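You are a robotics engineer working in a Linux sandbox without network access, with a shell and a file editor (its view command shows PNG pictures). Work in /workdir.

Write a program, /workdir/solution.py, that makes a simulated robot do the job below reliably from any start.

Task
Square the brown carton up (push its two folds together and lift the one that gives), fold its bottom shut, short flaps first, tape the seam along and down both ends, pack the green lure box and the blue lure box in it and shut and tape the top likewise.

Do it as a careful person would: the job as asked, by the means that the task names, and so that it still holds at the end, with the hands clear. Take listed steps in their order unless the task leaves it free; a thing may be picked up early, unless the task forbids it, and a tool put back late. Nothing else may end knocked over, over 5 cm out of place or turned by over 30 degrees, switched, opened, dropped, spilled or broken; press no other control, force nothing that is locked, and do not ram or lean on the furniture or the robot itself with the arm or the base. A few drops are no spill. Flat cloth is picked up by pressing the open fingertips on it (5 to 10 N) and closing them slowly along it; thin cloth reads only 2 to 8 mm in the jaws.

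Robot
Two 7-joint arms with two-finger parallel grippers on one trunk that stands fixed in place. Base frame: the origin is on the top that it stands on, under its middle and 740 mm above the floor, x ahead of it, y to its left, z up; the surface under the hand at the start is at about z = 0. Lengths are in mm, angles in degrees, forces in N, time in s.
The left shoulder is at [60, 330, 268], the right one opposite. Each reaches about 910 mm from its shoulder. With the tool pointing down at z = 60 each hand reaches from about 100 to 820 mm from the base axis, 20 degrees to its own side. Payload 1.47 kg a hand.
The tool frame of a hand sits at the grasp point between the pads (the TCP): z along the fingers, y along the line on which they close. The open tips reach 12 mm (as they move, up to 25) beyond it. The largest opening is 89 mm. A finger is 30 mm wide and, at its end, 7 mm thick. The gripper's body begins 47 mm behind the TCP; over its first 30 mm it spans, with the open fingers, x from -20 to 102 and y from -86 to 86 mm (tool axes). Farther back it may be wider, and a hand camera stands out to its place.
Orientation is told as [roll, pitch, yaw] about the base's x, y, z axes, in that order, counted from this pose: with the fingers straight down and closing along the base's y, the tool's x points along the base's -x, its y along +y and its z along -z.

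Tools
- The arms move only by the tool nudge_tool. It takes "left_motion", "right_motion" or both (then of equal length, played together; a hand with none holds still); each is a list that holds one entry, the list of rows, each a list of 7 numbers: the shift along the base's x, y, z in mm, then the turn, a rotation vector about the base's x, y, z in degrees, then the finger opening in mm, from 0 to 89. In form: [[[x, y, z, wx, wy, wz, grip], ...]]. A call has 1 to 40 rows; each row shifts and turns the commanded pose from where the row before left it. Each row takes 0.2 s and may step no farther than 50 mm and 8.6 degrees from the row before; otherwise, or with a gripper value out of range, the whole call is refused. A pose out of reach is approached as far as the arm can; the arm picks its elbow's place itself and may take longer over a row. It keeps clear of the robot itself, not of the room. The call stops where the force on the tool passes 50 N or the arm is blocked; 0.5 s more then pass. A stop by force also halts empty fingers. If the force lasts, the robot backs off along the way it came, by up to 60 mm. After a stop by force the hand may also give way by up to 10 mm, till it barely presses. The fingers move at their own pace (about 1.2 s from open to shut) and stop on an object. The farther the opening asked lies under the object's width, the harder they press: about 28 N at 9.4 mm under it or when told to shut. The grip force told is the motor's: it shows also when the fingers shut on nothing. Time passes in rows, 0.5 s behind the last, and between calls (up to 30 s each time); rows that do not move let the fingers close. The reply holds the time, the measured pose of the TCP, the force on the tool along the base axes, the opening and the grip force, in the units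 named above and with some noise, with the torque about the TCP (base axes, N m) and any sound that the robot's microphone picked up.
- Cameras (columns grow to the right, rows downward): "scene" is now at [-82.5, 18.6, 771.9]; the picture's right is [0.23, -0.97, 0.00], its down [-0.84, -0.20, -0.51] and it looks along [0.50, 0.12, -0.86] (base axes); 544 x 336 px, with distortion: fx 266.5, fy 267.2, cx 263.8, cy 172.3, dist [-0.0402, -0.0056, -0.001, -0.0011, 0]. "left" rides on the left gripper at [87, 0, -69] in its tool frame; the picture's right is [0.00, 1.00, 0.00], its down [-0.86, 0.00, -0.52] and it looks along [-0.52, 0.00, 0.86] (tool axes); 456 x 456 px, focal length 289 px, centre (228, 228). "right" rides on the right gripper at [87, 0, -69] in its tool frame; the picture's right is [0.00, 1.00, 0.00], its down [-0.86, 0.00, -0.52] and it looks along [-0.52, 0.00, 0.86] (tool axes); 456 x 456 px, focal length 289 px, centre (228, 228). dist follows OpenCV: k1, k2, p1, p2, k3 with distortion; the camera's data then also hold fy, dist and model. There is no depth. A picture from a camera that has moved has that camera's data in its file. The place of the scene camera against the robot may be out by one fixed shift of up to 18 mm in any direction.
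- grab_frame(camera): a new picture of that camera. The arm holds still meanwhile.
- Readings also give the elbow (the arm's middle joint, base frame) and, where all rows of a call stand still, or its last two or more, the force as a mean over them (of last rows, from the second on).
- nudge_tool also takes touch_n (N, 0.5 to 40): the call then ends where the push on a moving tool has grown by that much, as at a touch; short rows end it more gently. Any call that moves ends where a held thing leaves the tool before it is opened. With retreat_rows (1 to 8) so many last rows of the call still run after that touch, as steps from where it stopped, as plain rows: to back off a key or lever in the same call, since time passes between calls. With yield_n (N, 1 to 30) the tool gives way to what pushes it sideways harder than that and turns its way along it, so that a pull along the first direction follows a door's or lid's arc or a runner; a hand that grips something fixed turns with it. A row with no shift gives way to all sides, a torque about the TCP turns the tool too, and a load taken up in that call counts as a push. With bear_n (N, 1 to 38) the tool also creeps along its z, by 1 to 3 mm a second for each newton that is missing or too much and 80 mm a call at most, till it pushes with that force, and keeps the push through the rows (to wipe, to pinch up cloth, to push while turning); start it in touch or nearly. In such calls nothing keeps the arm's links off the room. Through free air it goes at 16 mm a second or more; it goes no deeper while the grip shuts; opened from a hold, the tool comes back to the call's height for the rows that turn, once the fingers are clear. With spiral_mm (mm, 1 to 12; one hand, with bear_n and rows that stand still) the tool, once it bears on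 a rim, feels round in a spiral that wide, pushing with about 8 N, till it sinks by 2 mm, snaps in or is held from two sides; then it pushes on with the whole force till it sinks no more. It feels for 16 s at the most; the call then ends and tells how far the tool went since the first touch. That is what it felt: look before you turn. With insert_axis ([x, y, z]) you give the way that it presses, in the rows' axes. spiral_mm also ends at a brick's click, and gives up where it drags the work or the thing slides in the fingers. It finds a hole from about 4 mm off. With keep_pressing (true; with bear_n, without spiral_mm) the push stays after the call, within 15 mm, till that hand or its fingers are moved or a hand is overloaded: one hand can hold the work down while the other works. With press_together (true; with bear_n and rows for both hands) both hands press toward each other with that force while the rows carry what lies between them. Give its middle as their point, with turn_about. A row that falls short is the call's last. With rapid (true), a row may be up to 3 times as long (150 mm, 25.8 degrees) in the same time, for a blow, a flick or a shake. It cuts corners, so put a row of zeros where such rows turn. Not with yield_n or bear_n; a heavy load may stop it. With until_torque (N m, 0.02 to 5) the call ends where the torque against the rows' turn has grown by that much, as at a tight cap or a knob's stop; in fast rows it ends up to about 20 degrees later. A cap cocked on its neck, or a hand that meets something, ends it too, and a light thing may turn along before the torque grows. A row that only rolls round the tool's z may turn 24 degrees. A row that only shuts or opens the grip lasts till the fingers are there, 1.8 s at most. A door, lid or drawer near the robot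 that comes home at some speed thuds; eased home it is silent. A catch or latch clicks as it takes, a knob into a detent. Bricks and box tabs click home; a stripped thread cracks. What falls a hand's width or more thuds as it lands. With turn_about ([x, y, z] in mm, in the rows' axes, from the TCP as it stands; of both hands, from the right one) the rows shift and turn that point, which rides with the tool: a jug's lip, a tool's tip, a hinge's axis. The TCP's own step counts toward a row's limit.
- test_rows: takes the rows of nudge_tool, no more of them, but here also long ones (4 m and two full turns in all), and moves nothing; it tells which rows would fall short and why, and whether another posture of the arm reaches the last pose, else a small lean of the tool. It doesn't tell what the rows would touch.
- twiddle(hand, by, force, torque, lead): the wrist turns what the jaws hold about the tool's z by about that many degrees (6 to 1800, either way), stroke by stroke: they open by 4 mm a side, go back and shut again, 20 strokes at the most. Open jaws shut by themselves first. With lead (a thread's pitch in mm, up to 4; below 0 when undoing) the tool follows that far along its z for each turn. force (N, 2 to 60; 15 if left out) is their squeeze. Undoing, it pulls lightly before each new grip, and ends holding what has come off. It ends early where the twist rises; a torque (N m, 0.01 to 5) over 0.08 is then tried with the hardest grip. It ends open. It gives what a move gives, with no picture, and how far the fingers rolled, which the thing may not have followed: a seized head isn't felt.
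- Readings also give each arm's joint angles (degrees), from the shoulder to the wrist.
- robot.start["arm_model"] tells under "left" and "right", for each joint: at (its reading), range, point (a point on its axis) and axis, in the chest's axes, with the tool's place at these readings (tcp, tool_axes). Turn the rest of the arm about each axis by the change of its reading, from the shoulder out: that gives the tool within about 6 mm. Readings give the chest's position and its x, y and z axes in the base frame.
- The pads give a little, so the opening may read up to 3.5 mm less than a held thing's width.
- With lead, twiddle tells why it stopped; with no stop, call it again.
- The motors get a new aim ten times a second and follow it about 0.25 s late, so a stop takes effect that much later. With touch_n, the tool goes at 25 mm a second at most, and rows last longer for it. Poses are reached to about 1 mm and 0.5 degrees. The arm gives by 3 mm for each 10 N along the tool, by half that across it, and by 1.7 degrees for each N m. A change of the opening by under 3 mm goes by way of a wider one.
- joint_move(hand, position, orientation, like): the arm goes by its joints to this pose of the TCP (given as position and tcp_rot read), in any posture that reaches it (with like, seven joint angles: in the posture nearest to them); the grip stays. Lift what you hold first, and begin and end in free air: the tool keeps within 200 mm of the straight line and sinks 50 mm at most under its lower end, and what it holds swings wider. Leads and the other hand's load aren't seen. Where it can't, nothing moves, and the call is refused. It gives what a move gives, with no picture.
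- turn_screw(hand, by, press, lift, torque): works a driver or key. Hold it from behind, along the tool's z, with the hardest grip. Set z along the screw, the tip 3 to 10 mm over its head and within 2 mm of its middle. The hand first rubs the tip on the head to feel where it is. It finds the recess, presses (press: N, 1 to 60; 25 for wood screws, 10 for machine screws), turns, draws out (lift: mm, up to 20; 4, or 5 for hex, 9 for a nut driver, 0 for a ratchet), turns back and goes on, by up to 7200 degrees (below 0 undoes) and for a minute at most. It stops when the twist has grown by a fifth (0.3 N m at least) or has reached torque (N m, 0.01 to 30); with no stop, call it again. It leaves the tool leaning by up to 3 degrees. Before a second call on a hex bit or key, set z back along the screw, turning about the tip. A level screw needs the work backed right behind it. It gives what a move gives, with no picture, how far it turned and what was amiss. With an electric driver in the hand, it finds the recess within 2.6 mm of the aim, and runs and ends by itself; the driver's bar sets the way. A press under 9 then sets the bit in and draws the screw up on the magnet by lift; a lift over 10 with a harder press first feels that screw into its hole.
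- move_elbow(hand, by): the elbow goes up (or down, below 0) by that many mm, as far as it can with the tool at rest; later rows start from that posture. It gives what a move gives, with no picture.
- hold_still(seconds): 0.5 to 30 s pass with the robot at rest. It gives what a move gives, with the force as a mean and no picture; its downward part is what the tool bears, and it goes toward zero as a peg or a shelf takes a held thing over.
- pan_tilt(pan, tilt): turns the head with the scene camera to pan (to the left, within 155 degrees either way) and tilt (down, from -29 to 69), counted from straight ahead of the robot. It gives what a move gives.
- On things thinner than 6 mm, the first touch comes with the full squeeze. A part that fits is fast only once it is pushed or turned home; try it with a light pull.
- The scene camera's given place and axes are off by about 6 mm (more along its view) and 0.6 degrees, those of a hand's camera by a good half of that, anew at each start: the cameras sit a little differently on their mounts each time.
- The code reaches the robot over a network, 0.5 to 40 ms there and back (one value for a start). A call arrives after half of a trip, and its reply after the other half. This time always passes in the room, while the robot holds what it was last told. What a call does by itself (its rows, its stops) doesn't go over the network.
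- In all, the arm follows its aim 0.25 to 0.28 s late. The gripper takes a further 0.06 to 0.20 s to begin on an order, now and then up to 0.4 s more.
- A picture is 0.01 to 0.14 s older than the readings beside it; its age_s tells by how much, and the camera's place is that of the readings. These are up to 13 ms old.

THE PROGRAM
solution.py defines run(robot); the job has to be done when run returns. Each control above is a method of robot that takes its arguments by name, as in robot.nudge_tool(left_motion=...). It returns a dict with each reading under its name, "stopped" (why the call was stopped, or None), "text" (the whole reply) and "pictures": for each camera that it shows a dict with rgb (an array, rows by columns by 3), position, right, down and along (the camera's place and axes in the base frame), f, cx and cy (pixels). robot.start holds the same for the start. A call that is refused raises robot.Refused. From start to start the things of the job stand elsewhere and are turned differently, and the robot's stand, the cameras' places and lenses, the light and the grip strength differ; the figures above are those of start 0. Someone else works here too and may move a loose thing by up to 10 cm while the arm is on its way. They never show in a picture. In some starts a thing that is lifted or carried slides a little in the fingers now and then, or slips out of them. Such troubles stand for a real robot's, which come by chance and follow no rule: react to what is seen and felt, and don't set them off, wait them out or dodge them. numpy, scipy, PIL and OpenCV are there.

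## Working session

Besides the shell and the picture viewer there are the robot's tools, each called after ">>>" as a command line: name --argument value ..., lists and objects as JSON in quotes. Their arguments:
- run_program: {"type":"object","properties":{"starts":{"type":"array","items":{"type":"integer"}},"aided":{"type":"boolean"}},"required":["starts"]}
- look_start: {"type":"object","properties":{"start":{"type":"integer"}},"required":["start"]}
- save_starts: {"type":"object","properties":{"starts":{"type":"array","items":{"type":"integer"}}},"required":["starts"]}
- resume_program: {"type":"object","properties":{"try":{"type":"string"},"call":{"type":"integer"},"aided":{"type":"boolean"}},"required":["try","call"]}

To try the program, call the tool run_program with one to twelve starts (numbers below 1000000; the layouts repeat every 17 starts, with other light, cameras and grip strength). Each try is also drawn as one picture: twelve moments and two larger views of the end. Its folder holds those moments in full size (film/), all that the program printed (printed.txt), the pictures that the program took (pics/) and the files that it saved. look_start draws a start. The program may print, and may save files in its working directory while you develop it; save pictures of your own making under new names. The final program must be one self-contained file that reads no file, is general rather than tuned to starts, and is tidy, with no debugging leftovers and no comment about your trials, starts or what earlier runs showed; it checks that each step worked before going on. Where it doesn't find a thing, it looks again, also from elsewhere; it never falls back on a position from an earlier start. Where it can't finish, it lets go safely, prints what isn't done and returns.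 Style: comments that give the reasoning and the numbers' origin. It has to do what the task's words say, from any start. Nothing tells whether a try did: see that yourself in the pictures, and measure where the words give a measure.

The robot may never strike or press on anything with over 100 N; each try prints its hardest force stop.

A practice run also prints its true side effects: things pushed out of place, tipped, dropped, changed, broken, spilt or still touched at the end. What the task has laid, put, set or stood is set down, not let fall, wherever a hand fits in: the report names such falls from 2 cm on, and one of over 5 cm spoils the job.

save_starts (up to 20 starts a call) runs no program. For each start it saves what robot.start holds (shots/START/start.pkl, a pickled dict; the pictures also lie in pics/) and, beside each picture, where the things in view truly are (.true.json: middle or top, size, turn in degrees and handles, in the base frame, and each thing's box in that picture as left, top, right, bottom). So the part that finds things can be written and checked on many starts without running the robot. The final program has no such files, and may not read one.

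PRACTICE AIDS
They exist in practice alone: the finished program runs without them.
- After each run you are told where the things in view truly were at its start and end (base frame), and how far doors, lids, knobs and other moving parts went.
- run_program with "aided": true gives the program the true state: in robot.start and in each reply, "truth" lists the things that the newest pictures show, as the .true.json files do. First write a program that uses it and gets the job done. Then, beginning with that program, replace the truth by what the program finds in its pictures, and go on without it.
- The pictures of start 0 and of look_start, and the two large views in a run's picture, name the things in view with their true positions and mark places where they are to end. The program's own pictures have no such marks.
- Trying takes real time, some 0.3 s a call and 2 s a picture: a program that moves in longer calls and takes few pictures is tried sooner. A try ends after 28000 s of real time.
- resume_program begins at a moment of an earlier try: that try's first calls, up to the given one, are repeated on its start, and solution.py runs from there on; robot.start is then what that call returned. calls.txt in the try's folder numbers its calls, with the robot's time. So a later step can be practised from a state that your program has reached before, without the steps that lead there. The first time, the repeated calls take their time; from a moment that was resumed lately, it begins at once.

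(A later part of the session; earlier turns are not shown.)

```bash
cd /workdir; cat src/c_eyes.py
```

```text
# ---------------------------------------------------------------------------------------------
# Seeing: each thing is found by fitting its outline to the pixels of its colour
# ---------------------------------------------------------------------------------------------

FREE_BENCH = (-45, -680), (495, 395)      # within these corners only the job's things and two socks lie
USUAL_BENCH = vec(.12, -.17)              # its tint under these lamps
LOOKOUTS = [(LEFT, vec(230, 200, 430)), (LEFT, vec(300, -35, 500)), (RIGHT, vec(250, -250, 430)), (RIGHT, vec(230, -480, 430))]
NOT_CARTON = ('gun', *LURES)              # the roll and the labels look a little like card
NOT_GUN = ('carton', *LURES)
SKEWS = (-45, -25, 0, 25, 45)
BALL = np.array([unit(v) for v in itertools.product((-1, 0, 1), repeat=3) if any(v)]) * 1.05


def ramp(values, low, high):
    return np.clip((values - low) / (high - low), 0, 1).astype(np.float32)


def ring(middle, radius):
    return middle + radius * np.array([heading(angle) for angle in range(0, 360, 15)])


def sleeve(skew=0., short=0., far=0., near=0., lower=0.):
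    """The corners of the carton's walls and flaps about its middle, with the walls upright.

    The upper flaps are folded in by the angles short, far and near, and the lower ones by lower."""
    across = rot(Z, -skew) @ X
    panels = []
    for side in (1, -1):
        for middle, run, crease, angle in ((across * side * SHORT / 2, Y * LONG / 2, LONG_CREASE, far if side > 0 else near),
                                           (Y * side * LONG / 2, across * SHORT / 2, SHORT_CREASE, short)):
            out = unit(np.cross(run, Z))
            out *= np.sign(out @ middle)
            bend = [middle + out * CARD / 2 + Z * crease * up for up in (-1, 1)]
            edge = [at + FLAP * (Z * up * cos(fold) - out * sin(fold)) for at, up, fold in zip(bend, (-1, 1), (lower, angle))]
            for one, other in ((edge[0], bend[0]), bend, (bend[1], edge[1])):
                thick = unit(np.cross(run, other - one)) * CARD / 2
                panels.append([end + a * run + b * thick for end in (one, other) for a in (-1, 1) for b in (-1, 1)])
    return np.array(panels)


def standing_shape(x, y, yaw, skew, waist, flaps):
    return sleeve(skew, *flaps, 90 * (waist < HALF_OPEN)) @ rot(Z, yaw - 90).T + vec(x, y, waist)


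def lying_shape(x, y, yaw, opened):
    """On a long wall, with the left fold at x, y."""
    fold = rot(Z, opened - 90) @ X * -SHORT / 2 + Y * LONG / 2
    across = heading(yaw)
    return (sleeve(90 - opened) - fold) @ np.array([Z, across, np.cross(Z, across)]) + vec(x, y, CARD)


def gun_parts(origin, axes):
    """The gun's hub and handle, which are red, then its roll, its roller and the tape between those."""
    def drum(middle, radius):
        return np.vstack([ring(level(middle, z), radius) for z in (4, ROLL_TOP)])

    parts = [ring(ROLL_AT + Z * ROLL_TOP, HUB_RADIUS), block_corners((HANDLE_AT, np.eye(3), HANDLE_SIZE / 2)),
             drum(ROLL_AT, ROLL_RADIUS), drum(ROLLER_AT, ROLLER_RADIUS), np.vstack([drum(end, 1) for end in TAPE_RUN])]
    return [origin + part @ axes.T for part in parts]


class View:
    """One picture without lens distortion. Its tints are the log ratios of red and blue to green."""

    def __init__(self, picture):
        rgb = picture['rgb'].astype(np.float32)
        self.position = vec(*picture['position'])
        self.axes = np.array([picture[axis] for axis in ('right', 'down', 'along')], float)
        self.focal = vec(picture['f'], picture.get('fy', picture['f']))
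        self.centre = vec(picture['cx'], picture['cy'])
        if 'dist' in picture:
            lens = np.vstack([np.column_stack([np.diag(self.focal), self.centre - .5]), Z])
            rgb = cv2.undistort(rgb, lens, vec(*picture['dist']))
        if rgb.shape[0] > 400:      # a hand's camera is close enough to spare half its pixels
            rgb = cv2.resize(rgb, None, fx=.5, fy=.5, interpolation=cv2.INTER_AREA)
            self.focal, self.centre = self.focal / 2, self.centre / 2
        logs = np.log(rgb + 4)      # the 4 keeps the grain of dark pixels from looking coloured
        self.light, self.tint = logs.mean(axis=2), logs[..., [0, 2]] - logs[..., [1]]
        self.size = np.array(rgb.shape[1::-1])
        self.seen = np.ones_like(self.light)

    def project(self, points):
        local = (points - self.position) @ self.axes.T
        return np.clip(local[..., :2] / np.maximum(local[..., 2:], 10) * self.focal + self.centre, -2000, 2000)

    def on_plane(self, height):
        """Where each pixel's ray meets a level plane."""
        pixels = np.stack(np.meshgrid(*map(np.arange, self.size)), axis=-1) + .5
        rays = (pixels - self.centre) / self.focal @ self.axes[:2] + self.axes[2]
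        return self.position + rays * (height - self.position[2]) / np.minimum(rays[..., 2:], -1e-3)

    def over_bench(self, height=0.):
        places = self.on_plane(height)[..., :2]
        return ((places > FREE_BENCH[0]) & (places < FREE_BENCH[1])).all(axis=-1)

    def sample(self, layer, points):
        """A layer's values at a grid of points."""
        return cv2.remap(layer, (self.project(points) - .5).astype(np.float32), None, cv2.INTER_LINEAR)

    def paint(self, solids, low=(0, 0), high=None, fine=4):
        """How much of each pixel some convex solids cover."""
        size = (self.size if high is None else high) - np.array(low)
        canvas = np.zeros(size[::-1] * fine, np.uint8)
        for solid in solids:
            corners = np.round(((self.project(solid) - low) * fine - .5) * 16).astype(np.int32)
            cv2.fillConvexPoly(canvas, cv2.convexHull(corners), 255, cv2.LINE_8, 4)
        return cv2.resize(canvas, size.tolist(), interpolation=cv2.INTER_AREA).astype(np.float32) / 255

    def before_lens(self, solid):
        """The part of a convex solid that lies over 30 mm before the camera; the rest has no picture."""
        depth = (solid - self.position) @ self.axes[2] - 30
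        front, back = depth > 0, depth <= 0
        share = depth[front, None] / (depth[front, None] - depth[back])
        cut = solid[front, None] + share[..., None] * (solid[back] - solid[front, None])
        return np.vstack([solid[front], cut.reshape(-1, 3)])

    def hide(self, solids):
        self.seen *= 1 - self.paint(filter(len, map(self.before_lens, solids)), fine=1)

    def bench_tint(self):
        """The commonest of the paler colours that lie on the bench."""
        samples = self.tint[self.over_bench() & (self.seen > 0) & (self.light > 3.7)]
        samples = samples[(np.abs(samples - USUAL_BENCH) < .25).all(axis=1)]
        if len(samples) < 500:
            return None
        return np.median(samples[np.abs(samples - np.median(samples, axis=0)).sum(axis=1) < .15], axis=0)

    def sort_colours(self, bench):
        """Against the bench, card reads (0.3, -0.4), the gun (1.1, -0.2), tape (0.5, -1), green
        (-0.4, -0.45) and blue (-0.4, 0.45). Each ramp is centred about half way there."""
        red, blue = np.moveaxis(self.tint - bench, 2, 0)
        # Card in the shade has the tape's tint, but only tape is brighter in red than the bench is.
        glow = self.light + self.tint @ vec(2, -1) / 3 - np.median(self.light[np.hypot(red, blue) < .1].tolist() or 0)
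        self.colour = {'card': ramp(np.minimum(2.6 * red, -2 * blue), .16, .44), 'red': ramp(red + blue, .15, .55),
                       'tape': ramp(np.minimum(-blue, 2.5 * red), .5, .75) * ramp(glow, -.1, .15),
                       'green': ramp(np.minimum(-red, .1 - blue), .04, .24), 'blue': ramp(np.minimum(blue, .05 - red), .08, .28)}

    def agreement(self, solids, marked, known):
        """Overlap over union of some solids and the marked pixels near them, as far as these are known.
        It counts for less if most of their corners are out of sight."""
        painted = self.paint(solids, fine=2)
        near = cv2.dilate(painted, np.ones((15, 15))) * known
        overlap = (np.minimum(painted, marked) * near).sum() / ((np.maximum(painted, marked) * near).sum() + 20)
        return overlap * min(self.sample(self.seen, np.vstack(solids)[None]).mean() / .5, 1)

    def fit(self, shape, start, spread, marked, known, blurs=(6, 3, 1.2)):
        return fit_views([(self, shape, marked, known)], start, spread, blurs)

    def search(self, shape, guesses, spread, marked, known, blob, tries=2):
        """Shift each guess (x, y, ...) onto a blob, and fit the likeliest. Tells the agreement and the values."""
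        places = self.on_plane(np.vstack(shape(*guesses[0]))[:, 2].mean())[..., :2].reshape(-1, 2)

        def centred(guess):
            guess = vec(*guess)
            guess[:2] += np.average(places, 0, blob.ravel()) - np.vstack(shape(*guess)).mean(axis=0)[:2]
            painted = self.paint(shape(*guess), fine=1) * self.seen + 1e-9
            guess[:2] += np.clip(np.average(places, 0, blob.ravel()) - np.average(places, 0, painted.ravel()), -60, 60)
            return guess

        guesses = sorted(map(centred, guesses), key=lambda guess: -self.agreement(shape(*guess), marked, known))
        fits = [self.fit(shape, guess, spread, marked, known) for guess in guesses[:tries]]
        return max(((self.agreement(shape(*values), marked, known), values) for values in fits), key=lambda pair: pair[0])

    def largest(self, marked, height, joined=1):
        """The largest patch of marked pixels over the free bench, and its area in square mm at that height."""
        patches = (marked * self.seen > .5) & self.over_bench(height)
        count, labels = cv2.connectedComponents(cv2.dilate(patches.astype(np.uint8), np.ones((joined, joined))))
        depth = (self.on_plane(height) - self.position) @ self.axes[2]
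        areas = np.bincount(labels[patches], depth[patches] ** 3, count) / self.focal.prod() / (self.position[2] - height)
        return (patches & (labels == areas.argmax())).astype(np.float32), areas.max()

    # ----- the things -----

    def card(self):
        """Beyond the free bench, the floor and the leaflet's drawings look like card and tell nothing."""
        # Mixed pixels lean to the brighter bench, which moves an outline in by half a pixel.
        marked = (self.colour['card'] + cv2.dilate(self.colour['card'], cv2.getStructuringElement(cv2.MORPH_CROSS, (3, 3)))) / 2
        return marked, self.seen * np.where(self.over_bench(), 1, 1 - marked).astype(np.float32)

    def find_lying(self, guesses):
        """guesses are pairs of a yaw and an angle of opening."""
        marked, known = self.card()
        blob, area = self.largest(marked * known, 10)
        if area < 20000:
            return 0, None, None, None
        flat = max(opened for _, opened in guesses) < 10
        score, (x, y, yaw, opened) = self.search(lying_shape, [(0, 0, *guess) for guess in guesses],
                                                 (200, 200, 50, .1 if flat else 30), marked, known, blob, 3)
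        fold, across = vec(x, y, 0), heading(yaw)
        if flat and self.slit(fold, across) < self.slit(fold - across * FLAT, -across):
            fold, across = fold - across * FLAT, -across
        return score, fold, across, opened

    def slit(self, fold, across):
        """How dark a line shows between the flaps, a short wall's length from a fold."""
        lengthwise = np.outer(np.r_[-110:-49:5, 50:111:5], np.cross(across, Z))
        points = fold + Z * 13 - np.outer(SHORT + np.arange(-21, 22, 1.5), across)[:, None] + lengthwise
        weights = self.sample(self.seen, points).min(axis=0)
        profile = self.sample(self.light, points) @ weights / (weights.sum() + 3)
        return ((profile[:-8] + profile[8:]) / 2 - profile[4:-4]).max()

    def find_standing(self, waist, stages, skews=(0,)):
        """The carton with its upper flaps at the likeliest of some stages. A later stage must agree clearly
        better, for card that it leaves unexplained costs nothing where the leaflet lies behind it."""
        marked, known = self.card()
        blob, area = self.largest(marked * known, 0)
        guesses = [(0, 0, yaw, skew) for yaw in range(15, 181, 15) for skew in skews]
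        best = 0, None
        for flaps in stages if area > 15000 else ():
            score, (x, y, yaw, skew) = self.search(lambda *values: standing_shape(*values, waist, flaps), guesses,
                                                   (200, 200, 50, 20 if len(skews) > 1 else 1.5), marked, known, blob)
            if score > best[0] + .04:
                best = score, Carton(vec(x, y, 0), heading(yaw % 180), waist, skew, flaps)
        return best

    def lure_near(self, place, yaws, reach, size=LURE_BOX):
        """Glare washes a lure box's colour out, so it is found by the straight edges of its top.

        reach is how far off the place it may lie, along and across itself. Tells the share of
        its rim that shows an edge, its middle and its direction."""
        length, width = (size[:2] / 4).astype(int) * 2      # in cells of 2 mm
        u, v = np.meshgrid(*[2. * np.arange(-half, half + 1) for half in (vec(length, width) + reach) // 2])
        best = []
        for yaw in yaws:
            axes = gun_axes(heading(yaw))
            grid = place + Z * size[2] / 2 + u[..., None] * axes[:, 0] + v[..., None] * axes[:, 1]
            light, seen = self.sample(self.light, grid), self.sample(self.seen, grid)
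            shares = []
            for way, window in ((0, (length - 4, 1)), (1, (1, width - 4))):
                # The label's edge lies 2 cells within the box's, and may stand in for it.
                slope = np.abs(np.gradient(cv2.blur(light, (9, 1) if way == 0 else (1, 9)), axis=way))
                edge = cv2.GaussianBlur(ramp(slope, .015, .09) * seen + .3 * (1 - seen), (0, 0), 1)
                edge, apart = cv2.blur(edge, window) + 1e-3, (width, length)[way] // 2
                shares.append(np.sqrt(np.roll(edge, apart, way) * np.roll(edge, -apart, way)))
            share = (.65 * shares[0] + .35 * shares[1])[width // 2:-width // 2, length // 2:-length // 2]
            row, column = np.unravel_index(share.argmax(), share.shape)
            best.append((share.max(), level(grid[row + width // 2, column + length // 2], place[2]), axes[:, 0]))
        return max(best, key=lambda found: found[0])

    def find_lure(self, name):
        blob, area = self.largest(self.colour[name], LURE_BOX[2], 3)
        if area < 500:
            return 0, None, None
        seed = np.average(self.on_plane(LURE_BOX[2]).reshape(-1, 3), 0, blob.ravel())
        _, middle, along = self.lure_near(level(seed, LURE_BOX[2] / 2), range(0, 180, 5), (66, 20))
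        return self.lure_near(middle, yaw_of(along) + np.arange(-4, 5), (8, 8))

    def find_gun(self):
        """The hub is a round red patch; the handle may point any way from there."""
        def shape(x, y, yaw):
            axes = gun_axes(heading(yaw))
            return gun_parts(vec(x, y, 0) - axes @ ROLL_AT, axes)[:2]
< truncated lines 254-302 >
...   change /= max(np.abs(change / steps).max() / 4, 1)
            values -= change
            if np.abs(change / steps).max() < .1:
                break
    return values


def find_fallen_gun(views):
    """The gun in any attitude, from several views. Tells their agreement, its origin and its axes."""
    body = np.vstack([*gun_parts(0, np.eye(3)), GUN_PLATE])

    def pose(x, y, *angles):
        """With the handle's middle over x, y and its lowest point on the bench."""
        axes = gun_attitude(*angles)
        return level(vec(x, y, 0) - axes @ HANDLE_AT, -(body @ axes[2]).min()), axes

    def share(points, layers):
        """How much of each row of points is marked, in the views that see it."""
        marked, seen = (sum(view.sample(layer * view.seen, points).mean(axis=-1) for view, layer in zip(views, each))
                        for each in (layers, [1] * len(views)))
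        return marked / (seen + .5)

    def fitted(guess):
        def shape(*values):
            return gun_parts(*pose(*values))

        def plate(view, values):
            """Seen from below, the steel plate hides most of the gun, and is as grey as the bench."""
            origin, axes = pose(*values)
            return view.paint([origin + GUN_PLATE @ axes.T] if (view.position - origin) @ axes[:, 2] < 0 else [])

        play = 10 if guess[3:] in LEANING else .02
        values = fit_views([(view, shape, layer, view.seen * (1 - plate(view, guess))) for view, layer in zip(views, warm)],
                           guess, (30, 30, 20, play, play), (3, 1.2))
        overlap, union = 0, 300
        for view, layer in zip(views, warm):
            painted = view.paint(shape(*values))
            near, painted = cv2.dilate(painted, np.ones((15, 15))) * view.seen, painted * (1 - plate(view, values))
            overlap, union = overlap + (np.minimum(painted, layer) * near).sum(), union + (np.maximum(painted, layer) * near).sum()
        return overlap / union - play / 200, values      # a freer fit must agree better

    for view in views:
        view.hide(map(block_corners, SOCKS))
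    red = [view.colour['red'] for view in views]
    warm = [np.maximum(view.colour['red'], view.colour['card']) * view.over_bench(30) for view in views]
    # Any red pixel may be the handle's middle. Then the handle is red all along, and the roll lies at its end.
    handle = np.outer(np.linspace(-60, 45, 12), X)
    roll = np.vstack([ring(ROLL_AT + Z * z, ROLL_RADIUS - 8)[::2] for z in (8, ROLL_TOP - 4)] + [ROLLER_AT] * 6) - HANDLE_AT
    found = []
    for resting in RESTING + LEANING:
        origin, axes = pose(0, 0, 0, *resting)
        height = (origin + axes @ HANDLE_AT)[2]
        places = np.vstack([view.on_plane(height)[(layer * view.seen > .5) & view.over_bench(height)] for view, layer in zip(views, red)])
        places = np.unique(places // 8, axis=0) * vec(8, 8, 0) + vec(4, 4, height)
        guesses = []
        for yaw in range(0, 360, 10) if len(places) else ():
            axes = gun_attitude(yaw, *resting)
            merit = share(places[:, None] + handle @ axes.T, red) * share(places[:, None] + roll @ axes.T, warm)
            guesses.append((merit.max(), (*places[merit.argmax(), :2], yaw, *resting)))
        found += [fitted(max(guesses)[1])] if guesses else []
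    score, values = max(found, key=lambda pair: pair[0], default=(0, np.zeros(5)))
    return (score, *pose(*values))


def finger_solids(opening):
    """The fingers and their links in the tool's axes, a little too large."""
    return [block_corners(block_between((-x, opening / 2 + inner, low), (x, opening / 2 + outer, tip_length(opening) + high))) * vec(1, side, 1)
            for side in (1, -1) for x, inner, outer, low, high in ((17, -1, 12, -40, 2), (20, 0, 24, -70, -18), (21, 0, 42, -70, -45))]


class Eyes:
    """Takes pictures, finds the things in them, and keeps the rig's map of the things up to date."""

    def __init__(self, rig):
        self.rig = rig
        self.bench = {}                                   # its tint in each camera
        self.correction = np.zeros(3), np.eye(3)          # of the head camera's place and axes
        self.held_offset = np.zeros(3)                    # the right camera's error at the held gun

    def picture(self, camera='scene', ignoring=(), arms=True):
        """A view in which the robot and some of the things count as unseen."""
        rig = self.rig
        if camera in HANDS and rig.width(camera) < 1.5:      # shut fingers would hide the middle of the view
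            rig.set_grip(**{camera: 60})
        view = View(rig.call('grab_frame', camera=camera)['pictures'][camera])
        if camera == 'scene':
            view.position, view.axes = view.position + self.correction[0], view.axes @ self.correction[1].T
        else:
            view.seen[-24:] = 0     # the gripper's housing
        for hand in HANDS:
            tcp, axes = rig.measured(hand)
            view.hide([tcp + solid @ axes.T for solid in finger_solids(rig.width(hand))])
            if arms:
                middles, radii = rig.arm[hand].balls(rig.posture(hand)[None], rig.load[hand])
                count = len(ARM_BALLS) if hand == camera else len(radii)
                view.hide([middle + BALL * radius for middle, radius in zip(middles[0, :count], radii)])
                view.hide([np.vstack([ring(level(rig.arm[hand].base, z), radius) for z, radius in ((0, 66), (250, 52))])])
        if arms:
            view.hide([block_corners(block_between((-100, -30, 0), (x, 30, z))) for x, z in ((15, 130), (-40, 500))])     # the mast
        view.hide([block_corners((*rig.things[name][:2], rig.things[name][2] + 3)) for name in ignoring if name in rig.things])
        if self.bench.get(camera) is None:
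            self.bench[camera] = view.bench_tint()
        view.sort_colours(USUAL_BENCH if self.bench[camera] is None else self.bench[camera])
        return view

    def from_above(self, hand, place, side=X, ignoring=()):
        self.rig.travel(hand, [looking_down(place, side)])
        return self.picture(hand, ignoring)

    def seek(self, name, find, least, camera='scene', ignoring=()):
        """What find tells of a thing, once it scores high enough: first in the camera that usually
        sees it, then from above with each empty hand, beginning where it was last."""
        rig = self.rig
        score, *found = find(self.picture(camera, ignoring))
        last = rig.things[name][0] if name in rig.things else WORK_PLACE
        for hand, place in sorted(LOOKOUTS, key=lambda lookout: np.linalg.norm(level(lookout[1] - last))):
            if score < least and not rig.holds(hand):
                score, *found = find(self.from_above(hand, place, X, ignoring))
                rig.rest(hand)
        if score < least:
            raise Trouble(f'the {name} is not to be seen as it should be')
        return found

    def lying(self, opened=False):
        """The lying carton's left fold, the way to that from its other fold, and how far it has opened."""
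        if opened:      # then it looks alike from both ends, but it cannot have turned far
            guesses = [(yaw, angle) for yaw in range(45, 136, 15) for angle in (10, 40, 70)]
        else:
            guesses = [(yaw, 2) for yaw in range(0, 180, 15)]
        fold, across, angle = self.seek('carton', lambda view: view.find_lying(guesses), .8, ignoring=NOT_CARTON)
        middle, axes, half = flat_block(fold, across)
        rise = Z * SHORT / 2 * sin(max(angle - 2, 0))
        self.rig.things['carton'] = middle + rise, axes, half + rise
        return fold, across, angle

    def standing(self, waist, *stages, skews=(0,)):
        carton, = self.seek('carton', lambda view: view.find_standing(waist, stages, skews), .8, ignoring=NOT_CARTON)
        self.rig.things['carton'] = carton.block()
        return carton

    def stands(self):
        """Whether the open carton looks more like standing than like lying."""
        view = self.picture(ignoring=NOT_CARTON)
        return (view.find_standing(HALF_OPEN, [OPEN], SKEWS)[0]
                > view.find_lying([(yaw, angle) for yaw in range(15, 181, 15) for angle in (40, 70)])[0])

    def taped(self, carton):
        """For each cm along the seam, from right to left, whether tape lies on both its sides."""
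        view = self.picture()
        points = np.array([[carton.at(ahead, along, carton.top) for along in range(-100, 101, 10)] for ahead in (-8, 8)])
        return view.sample(view.colour['tape'], points).min(axis=0) > .5

    def wall_up(self, carton):
        """Whether a plain wall faces up: that is evenly lit, while the inside is only half as bright as the rim."""
        view = self.picture()
        points = np.array([[carton.at(ahead, along, carton.top) for along in range(-80, 81, 10)] for ahead in range(-60, 61, 10)])
        return np.ptp(np.median(view.sample(view.light, points), axis=1)) < .35

    def lure(self, name):
        middle, along = self.seek(name, lambda view: view.find_lure(name), .55)
        self.rig.things[name] = lure_block(middle, along)
        return middle, along

    def lure_below(self, hand, block, reach):
        """A lure box's middle and direction, if a hand's camera sees it near where it is expected.
        Its label can pass for a box on its side, so that must fit clearly better."""
        view, yaws = self.picture(hand), yaw_of(block[1][:, 0]) + np.arange(-14, 15, 2)
        flat, on_side = (view.lure_near(block[0] + Z * (size - LURE_BOX) / 2, yaws, reach, size) for size in (LURE_BOX, LURE_ON_SIDE))
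        score, middle, along = on_side if on_side[0] > flat[0] + .15 else flat
        return (level(middle, block[0][2]), along) if score > .55 else None

    def lure_centred(self, hand):
        """Whether an upright hand holds a lure box within 15 mm of its middle. Then the box's end
        shows half its length away, as a step from its cold colour to the bench's warmer one."""
        view, (tcp, tool) = self.picture(hand, arms=False), self.rig.measured(hand)
        points = tcp + np.array([[(LURE_BOX[0] / 2 + x, y, 4) for y in range(-18, 19, 2)] for x in range(-16, 17)]) @ tool.T
        warmth = cv2.blur(view.sample(cv2.blur(view.tint[..., 0], (3, 3)), points), (3, 1))
        return ramp(warmth[3:] - warmth[:-3], .08, .2).mean(axis=1).max() > .5

    def holds_lure(self, carton, name):
        """Whether a lure box shows inside the open carton, to the head camera or from above."""
        inside = block_corners((carton.at(0, 0, carton.top / 2), carton.block()[1], vec(SHORT, LONG, carton.top) / 2 - 8))

        def shows(view):
            area = (view.paint([inside]) * view.colour[name] * view.seen).sum()
            return area * np.linalg.norm(view.position - carton.middle) ** 2 / view.focal.prod() > 500

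        if shows(self.picture()):
            return True
        view = self.from_above(LEFT, carton.at(0, 0, 400))
        self.rig.rest(LEFT)
        return shows(view)

    def gun(self, search=True):
        if search:
            origin, forward = self.seek('gun', View.find_gun, .65, RIGHT)
        else:
            score, origin, forward = self.picture(RIGHT).find_gun()
            if score < .65:
                raise Trouble('the tape gun is not where it was')
        self.note_gun(origin, gun_axes(forward))
        return origin, forward

    def note_gun(self, origin, axes):
        self.rig.things['gun'] = origin + axes @ Z * ROLL_TOP / 2, axes, vec(154, 63, ROLL_TOP / 2 + 2)

    def all_round(self):
        """Views of the whole bench in which only the gun is left to be seen."""
        views = [self.picture(ignoring=NOT_GUN)]
        for hand, place in LOOKOUTS:
            views.append(self.from_above(hand, place, X, NOT_GUN))
            self.rig.rest(hand)
        return views

    def fallen_gun(self, views):
        score, origin, axes = find_fallen_gun(views)
        if score < .5:
            raise Trouble('the tape gun is not to be seen on the bench')
        self.note_gun(origin, axes)
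        return origin, axes

    def held_gun(self, on_bench=False):
        """How the gun lies in the right hand, from its hub: the fingers' slant and their place on it. While
        it is still on the bench this is known, and the picture tells the camera's own error instead."""
        view, (tcp, tool) = self.picture(RIGHT, arms=False), self.rig.measured(RIGHT)
        marked = view.colour['red']

        def hub(slant, slid, offset):
            origin, axes = gun_in_hand(slant, GUN_GRASP + X * slid)
            return gun_parts(tcp + tool @ (origin + offset), tool @ axes)[:1]

        if on_bench:
            self.held_offset = view.fit(lambda *offset: hub(GUN_SLANT, 0, offset), (0, 0, 0), (8, 8, 8), marked, view.seen)
        slant, slid = view.fit(lambda *values: hub(*values, self.held_offset), (GUN_SLANT, 0), (6, 6), marked, view.seen)
        if view.agreement(hub(slant, slid, self.held_offset), marked, view.seen) < .75:
            raise Trouble('the tape gun does not sit in the fingers as it should')
        return slant, GUN_GRASP + X * slid

    def calibrate(self, place, sides):
        """The head camera's place is only known to 20 mm. Correct it so that it sees the flat carton
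        where the left hand's camera does, from a place above and on some sides of the fingers."""
        roughly = self.lying()[1]
        guesses = [(yaw_of(roughly) + turn, 2) for turn in (-15, 0, 15)]
        found = [self.from_above(LEFT, place, side, NOT_CARTON).find_lying(guesses) for side in sides]
        self.rig.rest(LEFT)
        if min(score for score, *_ in found) < .8:
            raise Trouble('the left camera does not see the flat carton')
        middle = np.mean([fold - across * FLAT / 2 for _, fold, across, _ in found], axis=0)
        across = unit(sum(across * np.sign(across @ roughly) for _, _, across, _ in found))
        self.correction = np.zeros(3), np.eye(3)
        view = self.picture(ignoring=NOT_CARTON)
        score, seen_fold, seen_across, _ = view.find_lying(guesses)
        if score < .8 or np.linalg.norm(seen_fold - seen_across * FLAT / 2 - middle) > 50:
            raise Trouble('the cameras disagree about the flat carton')
        solids = lying_shape(*(middle + across * FLAT / 2)[:2], yaw_of(across), 2) - middle

        def correction(values):
            return values[:2] @ view.axes[:2], Rotation.from_rotvec(values[2:5], degrees=True).as_matrix()

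        def shape(*values):
            shift, turn = correction(values)
            return view.position + (middle + solids * (1 + values[5]) - view.position - shift) @ turn

        # The spreads are the stated errors of the camera's place and axes. The outline's size is left
        # free, for it tells more about the picture's blur than about the camera's distance.
        self.correction = correction(view.fit(shape, np.zeros(6), (10, 10, .6, .6, .6, .03), *view.card()))
```

```bash
cd /workdir; sed -n 1,420p src/d_job.py
```

```text
# ---------------------------------------------------------------------------------------------
# The job
# ---------------------------------------------------------------------------------------------

OVERVIEW = vec(220, -80, 500)                    # from here a hand's camera sees the flat carton wherever it lies
GUN_STATION = vec(270, -510, 0), heading(13)     # where the gun is easy to pick up
TURNING_PLACE = vec(305, -435, 0)                # round here its handle can swing clear of everything

# The bench that the carton and the hands round it need; the second block is under the left camera
# while that hand leans back from the rising wall.
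WORK_AREA = [block_between((70, -330, 0), (470, 20, 60)), block_between((190, 20, 0), (470, 135, 60)),
             block_between((285, 135, 0), (355, 270, 60))]
LEFT_FOOT = block_between((-100, 270, 0), (120, 395, 200))      # where the left arm stands
BEYOND_BENCH = block_between((-900, FREE_BENCH[1][1], 0), (900, 900, 200))
# Where a lure box may wait. To take it up again the right hand needs it 160 from the left arm's axis,
# and the left hand, which alone reaches past y = 300, needs 205.
PARKING = [lure_block(vec(x, y, 0), heading(yaw)) for x in range(70, 311, 15) for y in range(60, 361, 15)
           for yaw in range(0, 180, 30) if np.hypot(x - 60, y - 330) >= (205 if y > 300 else 160)]
JAW_ROOM = 30.      # what an open jaw needs beside a box

ATTEMPTS = 7
TOP_FORCE, END_FORCE = 7.5, 6.6      # tape takes from 4 N on; on an end wall, over 6 lever the jaws open
GUN_LIFT = vec(20, 10, 170)      # steeply, for the roller points at a basket
# How far down the ends the roller runs. With the tape's free end that makes 60; the leaflet shows 50.
LEFT_TAIL, RIGHT_TAIL = 49., 42.
ROLLER_OUT = END + ROLLER_RADIUS
# The gun's way back over the carton, as stations: along the seam, above the top, rise of the handle.
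TO_LEFT_END = [(-100, 60, 45), (END, 45, 60), (ROLLER_OUT + 20, 10, 82), (ROLLER_OUT + 10, -LEFT_TAIL, 92)]
# Balls round the fingertips and knuckles of jaws that are 80 open.
OPEN_JAWS = np.array([[x, side * y, z, radius] for side in (1, -1)
                      for x, y, z, radius in ((-9, 44, 5, 6), (9, 44, 5, 6), (0, 50, -25, 16), (0, 62, -60, 22))])


class Job:
    def __init__(self, robot):
        self.rig = Rig(robot)
        self.eyes = Eyes(self.rig)
        self.gun_home = None        # where the gun was found
        self.gun_in_hand = None     # its origin and axes in the right tool's frame
        self.strip_laid = False     # from when a strip has reached its end till it has been looked at
        self.put_back = None        # how to be rid of what a hand is carrying
        self.loose = list(LURES)    # the lure boxes that are not packed yet
        self.over_carton = set()    # and those that have been lifted to be packed
        self.doubted = np.zeros(3)  # where a lure box seemed not to be held by its middle
        self.grasps_tried = []      # (hand, pose) of those since a lure box last reached its goal

    def let_go(self):
        """Put down what is being carried, and bring the hands up and away from whatever they touch."""
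        rig = self.rig
        rig.wait(1.5)       # fingers that have lost their hold may still be closing, and catch the thing again
        put_back, self.put_back = self.put_back, None
        if put_back:
            try:
                put_back()
            except Trouble:
                self.put_back = put_back if any(map(rig.holds, HANDS)) else None
                if self.put_back:
                    raise
        for hand in HANDS:
            rig.load[hand] = NO_LOAD
            if rig.holds(hand):
                rig.set_grip(**{hand: min(rig.width(hand) + 7, 89)})
        for hand in sorted(HANDS, key=lambda hand: -rig.pose[hand][0][2]):
            rise = 280 - rig.pose[hand][0][2]
            if rise > 0:
                with contextlib.suppress(Trouble):      # as high as it goes will do
                    rig.go(hand, backed_off(rig.pose[hand], 15), shifted(backed_off(rig.pose[hand], 15), Z * rise), step=25)
        rig.rest(*sorted(HANDS, key=lambda hand: SIDE[hand] * rig.pose[hand][0][1], reverse=True))

    def recover(self):
        """What cannot be taken back at three goes is set down where it is."""
        def set_down():
            for hand in filter(self.rig.holds, HANDS):
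                with contextlib.suppress(Trouble):
                    self.rig.shift(hand, -Z * self.rig.pose[hand][0][2], step=5, touch_n=5)

        for failures in range(5):
            if failures == 3 and self.put_back:
                self.put_back = set_down
            try:
                return self.let_go()
            except (Trouble, self.rig.robot.Refused) as trouble:
                print(f'Could not get the hands clear: {trouble}.')

    def tare(self, hand):
        """What a hand reads in free air, with whatever it holds."""
        self.rig.go(hand, self.rig.pose[hand], settle=6)
        return self.rig.force(hand)

    def survey(self):
        rig = self.rig
        rig.call('pan_tilt', pan=0, tilt=62)
        for hand in HANDS:
            # A hand may begin behind the leaflet or close under the shelf. At a height of 298 it passes between the two.
            (middles, radii), (tcp, axes) = rig.balls(hand), rig.pose[hand]
            if min((block_distance(middles, block) - radii).min() for block in (SHELF, LEAFLET)) < 25:
                rig.go(hand, (level(tcp, 298), axes), (vec(400, tcp[1], 298), axes), step=20)
        rig.things['unseen'] = block_between((*FREE_BENCH[0], 0), (*FREE_BENCH[1], 60))      # they may lie anywhere
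        rig.rest(*HANDS)
        del rig.things['unseen']
        self.gun_home = self.eyes.gun()
        self.see_lures()
        self.eyes.calibrate(OVERVIEW, [-X])

    def slide(self, options, obstacles=(), force=8):
        """Draw something flat over the bench under the two open fingertips. Of some options
        (hand, cost, poses) the cheapest is taken; each mm that the arm's room lacks of 20 adds 1."""
        rig = self.rig
        for hand, _, poses in sorted(options, key=lambda option: option[1] - min(rig.margin(
                option[0], [shifted(option[2][0], Z * 110)] + option[2], obstacles), 20)):
            rig.travel(hand, [shifted(poses[0], Z * 110)] + poses)
            if rig.reaches(hand, poses):
                break
            rig.rest(hand)
        else:
            raise Trouble('no hand can slide it')
        rig.go(hand, shifted(poses[0], Z * 10), grip=89)
        if not rig.go(hand, shifted(poses[0], -Z * 14), step=3, touch_n=3):
            raise Trouble('the fingers met nothing to slide')
        rig.go(hand, *[(level(tcp, rig.pose[hand][0][2]), axes) for tcp, axes in poses[1:]], step=15, bear_n=force)
        rig.pose[hand] = rig.measured(hand)
        rig.shift(hand, Z * 120)
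        rig.rest(hand)

    def drag(self, top, goal, along, turn, force=8):
        """Where the jaws cannot get at a thing, the fingertips draw it away by its top, turning it on the way.
        A hand that has no room for the whole way goes a part of it."""
        def at(t, side, lean):
            return on_tips(top + level(goal - top) * t, upright(rot(Z, turn * t + side) @ unit(along), lean), 89)

        self.slide([(hand, abs(lean) / 10 + 25 * (1 - part), [at(t, side, lean) for t in np.linspace(0, part, 6)])
                    for part in (1, .4) for hand in HANDS for side in (90, -90) for lean in (5, 20, 35, -20, -35)],
                   [self.rig.things['carton']], force)

    # ----- the lure boxes -----

    @staticmethod
    def on_lure(middle, camera, lean):
        """The pose that holds a lure box across its width, with the pads 18 mm down its sides.

        A hand that must lean away from something also holds the box farther toward that end."""
        return middle - camera * 2.2 * lean + Z * (20 + .1 * lean), upright(camera, -lean)

    def lure_way(self, place, camera, end, lean, height):
        grasp = self.on_lure(place, camera, lean)
        away = level(grasp[0] - self.rig.arm[LEFT].base)        # it rises slantwise, off the left shoulder
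        away *= max(215 / np.linalg.norm(away) - 1, 0) / 190
        return [shifted(grasp, (Z + away) * 120), grasp, shifted(grasp, (Z + away) * height), shifted(end, Z * height), end,
                shifted(end, Z * max(height, 110))]

    def plan_lure(self, name, goals, height, leans):
        """How best to take a lure box to one of some goals (middle, camera direction).

        Tells the merit, the hand, the camera's direction on taking it, the lean and the pose at the goal."""
        rig = self.rig
        middle, along = rig.things[name][0], rig.things[name][1][:, 0]
        others = [block for other, block in rig.things.items() if other != name]
        best = None
        for lean, hand, camera in itertools.product(leans, HANDS, (along, -along)):
            for goal in goals:
                way = self.lure_way(middle, camera, self.on_lure(*goal, lean), lean, height)
                jaws = way[1][0] + OPEN_JAWS[:, :3] @ way[1][1].T
                margin = min(rig.margin(hand, way[:2], [rig.things['carton']]), 30,
                             *(3 * (block_distance(jaws, block) - OPEN_JAWS[:, 3]).min() for block in others))
                if best is not None and margin - .3 * lean < best[0]:
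                    break
                margin = min(rig.margin(hand, way), margin)       # below 0, it outweighs all else
                merit = min(margin, 10 * margin) - .3 * lean - .03 * np.linalg.norm(turn_between(way[0][1], way[-1][1]))
                # Two failures cancel the best margin, so that another grasp gets its turn.
                merit -= 15 * sum(by == hand and steps_between(pose, way[1], 15, 8) == 1 for by, pose in self.grasps_tried)
                if best is None or merit > best[0]:
                    best = merit, hand, camera, lean, way[-2]
            if best[0] > 22:
                break
        return best

    def grasp_lure(self, name, plan, height):
        """Look again from just above a lure box and take hold of it. Tells the way on from there."""
        rig = self.rig
        _, hand, camera, lean, end = plan
        self.grasps_tried.append((hand, self.on_lure(rig.things[name][0], camera, lean)))
        rig.set_grip(**{hand: 80})
        rig.travel(hand, self.lure_way(rig.things[name][0], camera, end, lean, height))
        seen = self.eyes.lure_below(hand, rig.things[name], (80, 40))
        if not seen:
            raise Trouble(f'the {name} lure box is not where it was')
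        way = self.lure_way(seen[0], seen[1] * np.sign(seen[1] @ camera), end, lean, height)
        if not rig.reaches(hand, way):
            raise Trouble(f'the {hand} hand cannot get at the {name} lure box')
        rig.things[name] = lure_block(*seen)
        rig.go(hand, shifted(way[1], Z * 45))
        if rig.go(hand, way[1], step=5, touch_n=6):
            raise Trouble(f'the fingers landed on something beside the {name} lure box')
        rig.set_grip(**{hand: 0})
        if abs(rig.width(hand) - LURE_ON_SIDE[1]) < 4:
            self.lay_flat(name, hand)
            raise Trouble(f'the {name} lure box had to be laid flat first')
        if abs(rig.width(hand) - LURE_BOX[1]) > 5:
            raise Trouble(f'the {name} lure box is not in the fingers')
        # If it has been moved along itself since the look, it would not go into the carton. Such a doubt
        # is settled if the next look finds it in the same place.
        if not (lean or np.linalg.norm(seen[0] - self.doubted) < 10 or self.eyes.lure_centred(hand)):
            self.doubted = seen[0]
            raise Trouble(f'the {name} lure box is not held by its middle')
        return way

    def lay_flat(self, name, hand):
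        """The jaws have found a lure box on its side. One fingertip presses on its top, 8 mm from the
        edge, and rolls it past its balance at 33 degrees, toward where there is most room."""
        rig = self.rig
        raised, (middle, axes, _) = shifted(rig.pose[hand], Z * 50), rig.things[name]
        side = max((raised[1][:, 1], -raised[1][:, 1]), key=lambda side: min(
            gap_between(lure_block(middle + side * 41, axes[:, 0]), block) for block in [BEYOND_BENCH, *self.neighbours(name)]))
        rig.set_grip(**{hand: 60})
        rig.go(hand, raised, shifted(raised, -side * 22), step=20)
        if not rig.shift(hand, -Z * 25, step=2, touch_n=4):
            raise Trouble(f'the finger did not meet the {name} lure box')
        spoke = Z * LURE_ON_SIDE[2] - side * 8
        rig.go(hand, *[shifted(rig.pose[hand], rot(np.cross(Z, side), angle) @ spoke - spoke - Z * 2) for angle in range(0, 46, 5)])

    def carry_lure(self, name, plan, height, opening):
        rig, hand = self.rig, plan[1]
        _, grasp, lifted, above, end, _ = self.grasp_lure(name, plan, height)

        def lower(pose):
            """Tells whether it got all the way down. A box that hangs aslant touches early, and is pressed level."""
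            if not (rig.go(hand, shifted(pose, Z * 25), step=5, touch_n=8) or rig.go(hand, shifted(pose, -Z * 20), step=2.5, touch_n=3)):
                raise Trouble('the lure box found no ground')
            if 8 < rig.pose[hand][0][2] - pose[0][2] < 40:
                rig.go(hand, pose, step=2.5, touch_n=8)
            return rig.pose[hand][0][2] < pose[0][2] + 18      # it cannot have slid farther in the pads

        def release(opening):
            self.put_back, rig.load[hand] = None, NO_LOAD
            rig.set_grip(**{hand: opening})
            rig.shift(hand, Z * max(height, 110), step=25)

        def put_back():
            if rig.holds(hand):     # it may hang askew by now, so it goes back higher than it came
                high = shifted(lifted, Z * 60)
                rig.go(hand, (level(rig.pose[hand][0], high[0][2]), rig.pose[hand][1]), high, lifted, step=30)
                lower(grasp)
                release(75)

        del rig.things[name]
        rig.load[hand], self.put_back = np.array([[x, 0, 20, 30] for x in (-60, 0, 60)]), put_back
        rig.go(hand, lifted, step=30)
        rig.go(hand, above, step=30)
        if not lower(end):
            raise Trouble('the lure box has landed on something')
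        release(opening)
        self.grasps_tried.clear()
        return hand

    def neighbours(self, *names):
        """What some lure boxes must be laid clear of."""
        return [block for other, block in self.rig.things.items() if other not in names] + [LEFT_FOOT] + SOCKS + ROOM[-3:]

    def parking_moves(self, name, sweep, gap):
        """Moves (name, block) that get a lure box out of the carton's way by some gap, the easiest first.
        Where the other box takes up the room, that is the one to move."""
        things, other = self.rig.things, LURES[1 - LURES.index(name)]
        places = [place for place in PARKING if all(gap_between(place, block) > gap for block in (*WORK_AREA, *sweep))
                  and gap_between(place, BEYOND_BENCH) > 10
                  and all(gap_between(place, block) > JAW_ROOM for block in self.neighbours(*LURES))]

        def effort(name, place):
            """The way it goes, and more within 215 of the left arm's axis, where the hands have little room."""
            return (np.linalg.norm(place[0] - things[name][0]) + 60 * (1 - abs(place[1][:, 0] @ things[name][1][:, 0]))
                    + 6 * max(215 - np.linalg.norm(level(place[0] - self.rig.arm[LEFT].base)), 0))

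        def moves(name, beside, room=JAW_ROOM):
            return [(effort(name, place), name, place) for place in places
                    if gap_between(place, beside) > room and steps_between(place, things[name], 8, 10) > 1]

        found = moves(name, things[other])
        if min((move[0] for move in found), default=999) > 300:       # what a second move counts as
            found += [(300 + first + min((move[0] for move in moves(name, place, JAW_ROOM + 8)), default=999), other, place)
                      for first, _, place in moves(other, things[name])]
        if not found:
            raise Trouble(f'there is no room to set the {name} lure box aside')
        return [move[1:] for move in sorted(found, key=lambda move: move[0])]

    def set_aside(self, name, sweep=(), gap=14):
        moves = self.parking_moves(name, sweep, gap)
        name, (goal, axes, _) = moves[0]
        plan = self.plan_lure(name, [(goal, axes[:, 0]), (goal, -axes[:, 0])], 42, (0, 14, 26))
        if plan[0] > -8:
            return self.rig.rest(self.carry_lure(name, plan, 42, 75))
        middle, along = self.rig.things[name][0], self.rig.things[name][1][:, 0]
        others = [block for other, block in self.rig.things.items() if other != name]

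        def bumps(goal, turn):
            return sum(gap_between(lure_block(middle + (goal - middle) * t, rot(Z, turn * t) @ along), block) < 0
                       for t in np.linspace(0, 1, 7) for block in others)

        goal, turn = min(((place[0], wrap(yaw_of(place[1][:, 0]) - yaw_of(along), 180)) for moved, place in moves if moved == name),
                         key=lambda way: bumps(*way))
        self.drag(level(middle, LURE_BOX[2]), goal, along, turn)

    def see_lures(self):
        for name in self.loose:
            self.eyes.lure(name)

    def make_room(self, sweep=()):
        """Set aside the lure boxes that lie where the carton is worked on, or on the blocks that it will sweep."""
        rig = self.rig
        for gap in (14, 14, 22, 30, 30):       # the head camera may see a box nearer than it is
            self.see_lures()
            in_the_way = [name for name in self.loose if min(gap_between(rig.things[name], block) for block in (*WORK_AREA, *sweep)) < 0]
            if not in_the_way:
                return
            self.set_aside(max(in_the_way, key=lambda name: rig.things[name][0][1]), sweep, gap)
        raise Trouble('the lure boxes stay in the way')

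    # ----- squaring the carton up -----

    def drag_way(self, fold, across, count):
        """Places (left fold, direction) that the flat carton passes on its way to be squared.

        It turns about the fingers, and keeps back where a corner would swing into the leaflet."""
        turn = wrap(90 - yaw_of(across))
        start, end = fold - across * DRAG_AT, SQUARING_FOLD - Y * DRAG_AT
        way = []
        for t in np.linspace(0, 1, count + 1):
            direction = rot(Z, turn * t) @ across
            fold_now = start + (end - start) * t + direction * DRAG_AT
            beyond = rim(flat_block(fold_now, direction))[:, 0].max() - SQUARING_FOLD[0] - HALF_OPEN
            way.append((fold_now - X * max(beyond, 0) * (t > 0), direction))
        return way

    def place_flat(self):
        """Slide the flat carton to where both hands can work on its folds."""
        rig = self.rig
        twist = before = 0.
        for _ in range(5):
            self.make_room([flat_block(*place) for place in self.drag_way(*self.eyes.lying()[:2], 10)])
            fold, across, _ = self.eyes.lying()
            turn = wrap(90 - yaw_of(across))
            if np.linalg.norm(fold - SQUARING_FOLD) < 12 and abs(turn) < 3:
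                return fold, across
            # The fingertips slip round on the card. So they turn farther, by what the last slide showed.
            followed = np.clip((before - turn) / twist, .4, 1) if abs(twist) > 5 else 1
            twist, before = np.clip(turn / followed, -max(abs(turn), 60), max(abs(turn), 60)), turn
            # Close to the right arm's foot they may have to take it farther out.
            out = unit(WORK_PLACE - fold + across * FLAT / 2)
            self.slide([(LEFT, lean / 10 + farther / 6, [
                on_tips(place - direction * DRAG_AT + rot(Z, turn * step / 10) @ out * farther + Z * 13,
                        upright(rot(Z, twist * step / 10) @ across * sign, lean * sign), 89)
                for step, (place, direction) in enumerate(self.drag_way(fold, across, 10))])
                for farther in (0, 60) for sign in (-1, 1) for lean in (0, 15, 30)])
        raise Trouble('the flat carton does not slide into place')

    def aim_camera(self):
        """Set the head camera finely at the work place: from two opposite sides, the hand camera's own error cancels."""
        fold, across = self.place_flat()
        self.eyes.calibrate(level(fold - across * FLAT / 2, 380), [X, -X])

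    def square_up(self):
        """The left fingers stop the left fold; the right ones push the other, which gives, and lift it."""
        rig = self.rig
        if self.eyes.lying(opened=True)[2] > 30:
            return
        fold, across = self.place_flat()

        def edge_at(point, axes):
            return point - axes @ vec(-15, 0, tip_length(0)), axes

        def lifted(angle):
            """The right fold swings about the crease 150 away; the fingers stay pressed into it by the bite."""
            bite = np.interp(angle, (2, 6, 14, 30, 80, 110), (19, 19, 9, 5, 5, 0))
            radius = np.interp(angle, (80, 120), (SHORT, SHORT - 15))
            return across * (bite - radius * cos(angle) - CARD * sin(angle)) + Z * radius * sin(angle)

        def swing(*angles):
            rig.go(RIGHT, *[shifted(touch, across * 19 + lifted(angle) - lifted(2)) for angle in np.hstack(angles)])

        stop = edge_at(fold + Z * 2, upright(across, 2))
        leant = [edge_at(fold + Z * (1 + 30 * sin(lean)), upright(across, lean)) for lean in range(6, 27, 4)]
        pusher = edge_at(fold - across * FLAT + Z, upright(-across, -3))
        rig.set_grip(left=0, right=0)
        before = {LEFT: shifted(stop, across * 12), RIGHT: shifted(pusher, -across * 12)}
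        rig.travel(LEFT, [shifted(before[LEFT], Z * 130), stop] + leant)
        rig.travel(RIGHT, [shifted(before[RIGHT], Z * 130), pusher] + [
            shifted(pusher, lifted(angle) - lifted(0)) for angle in (30, 60, 98)], mind_other=False)
        rig.move({hand: [shifted(before[hand], Z * 9)] for hand in HANDS}, step=25)
        rig.move({hand: [before[hand]] for hand in HANDS}, step=1.5)      # the tips may graze the bench
        rig.go(LEFT, stop, step=5)
        if not rig.shift(RIGHT, across * 30, step=3, touch_n=8):
            raise Trouble('the fingers did not meet the folds')
        touch = rig.pose[RIGHT]
        rig.shift(RIGHT, across * 19, step=3)
        swing(np.linspace(3, 8, 7), np.linspace(10.5, 55, 17))
        rig.go(LEFT, *leant)       # the left wall is coming up where the hand was
        swing(np.linspace(58, 98, 15))
        rig.wait(30)               # creases that are held past square spring back less
        swing(np.linspace(95, 30, 23))
        rig.move({RIGHT: [shifted(rig.pose[RIGHT], (Z - across) * 30), shifted(rig.pose[RIGHT], Z * 170 - across * 50)],
                  LEFT: [shifted(rig.pose[LEFT], (Z + across) * 30), (fold + across * 60 + Z * 200, upright(across))]})
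        rig.rest(RIGHT, LEFT)
        if self.eyes.lying(opened=True)[2] < 30:
            raise Trouble('the carton did not open')

    def stand_up(self):
        """Take the opened carton by a bottom flap and stand it bottom up."""
        rig = self.rig
        if self.eyes.stands():
            return
        self.make_room()
        fold, across, opened = self.eyes.lying(opened=True)
        ahead = np.cross(across, Z)
        crease = fold + (across + Z) * CARD / 2
        # The hand comes down at 59 degrees onto the flap's end, so that it is still above the carton
        # after a quarter turn. Its body cannot lean with the wall by more than 32 degrees.
        square = attitude(ahead * cos(59) - Z * sin(59), Z)
        square_at = crease - ahead * (HALF_OPEN - 2) + Z * 100
        pinch = swung((square_at, square), crease, rot(ahead, 90 - opened))[0], rot(ahead, min(90 - opened, 32)) @ square
        righted = [swung((square_at, square), crease, rot(ahead, lean)) for lean in np.linspace(min(90 - opened, 32), 0, 6)]
        middle, aim = crease - across * (LONG + CARD) / 2 + Z * (SHORT + CARD) / 2, vec(250, WORK_PLACE[1], 0)
```

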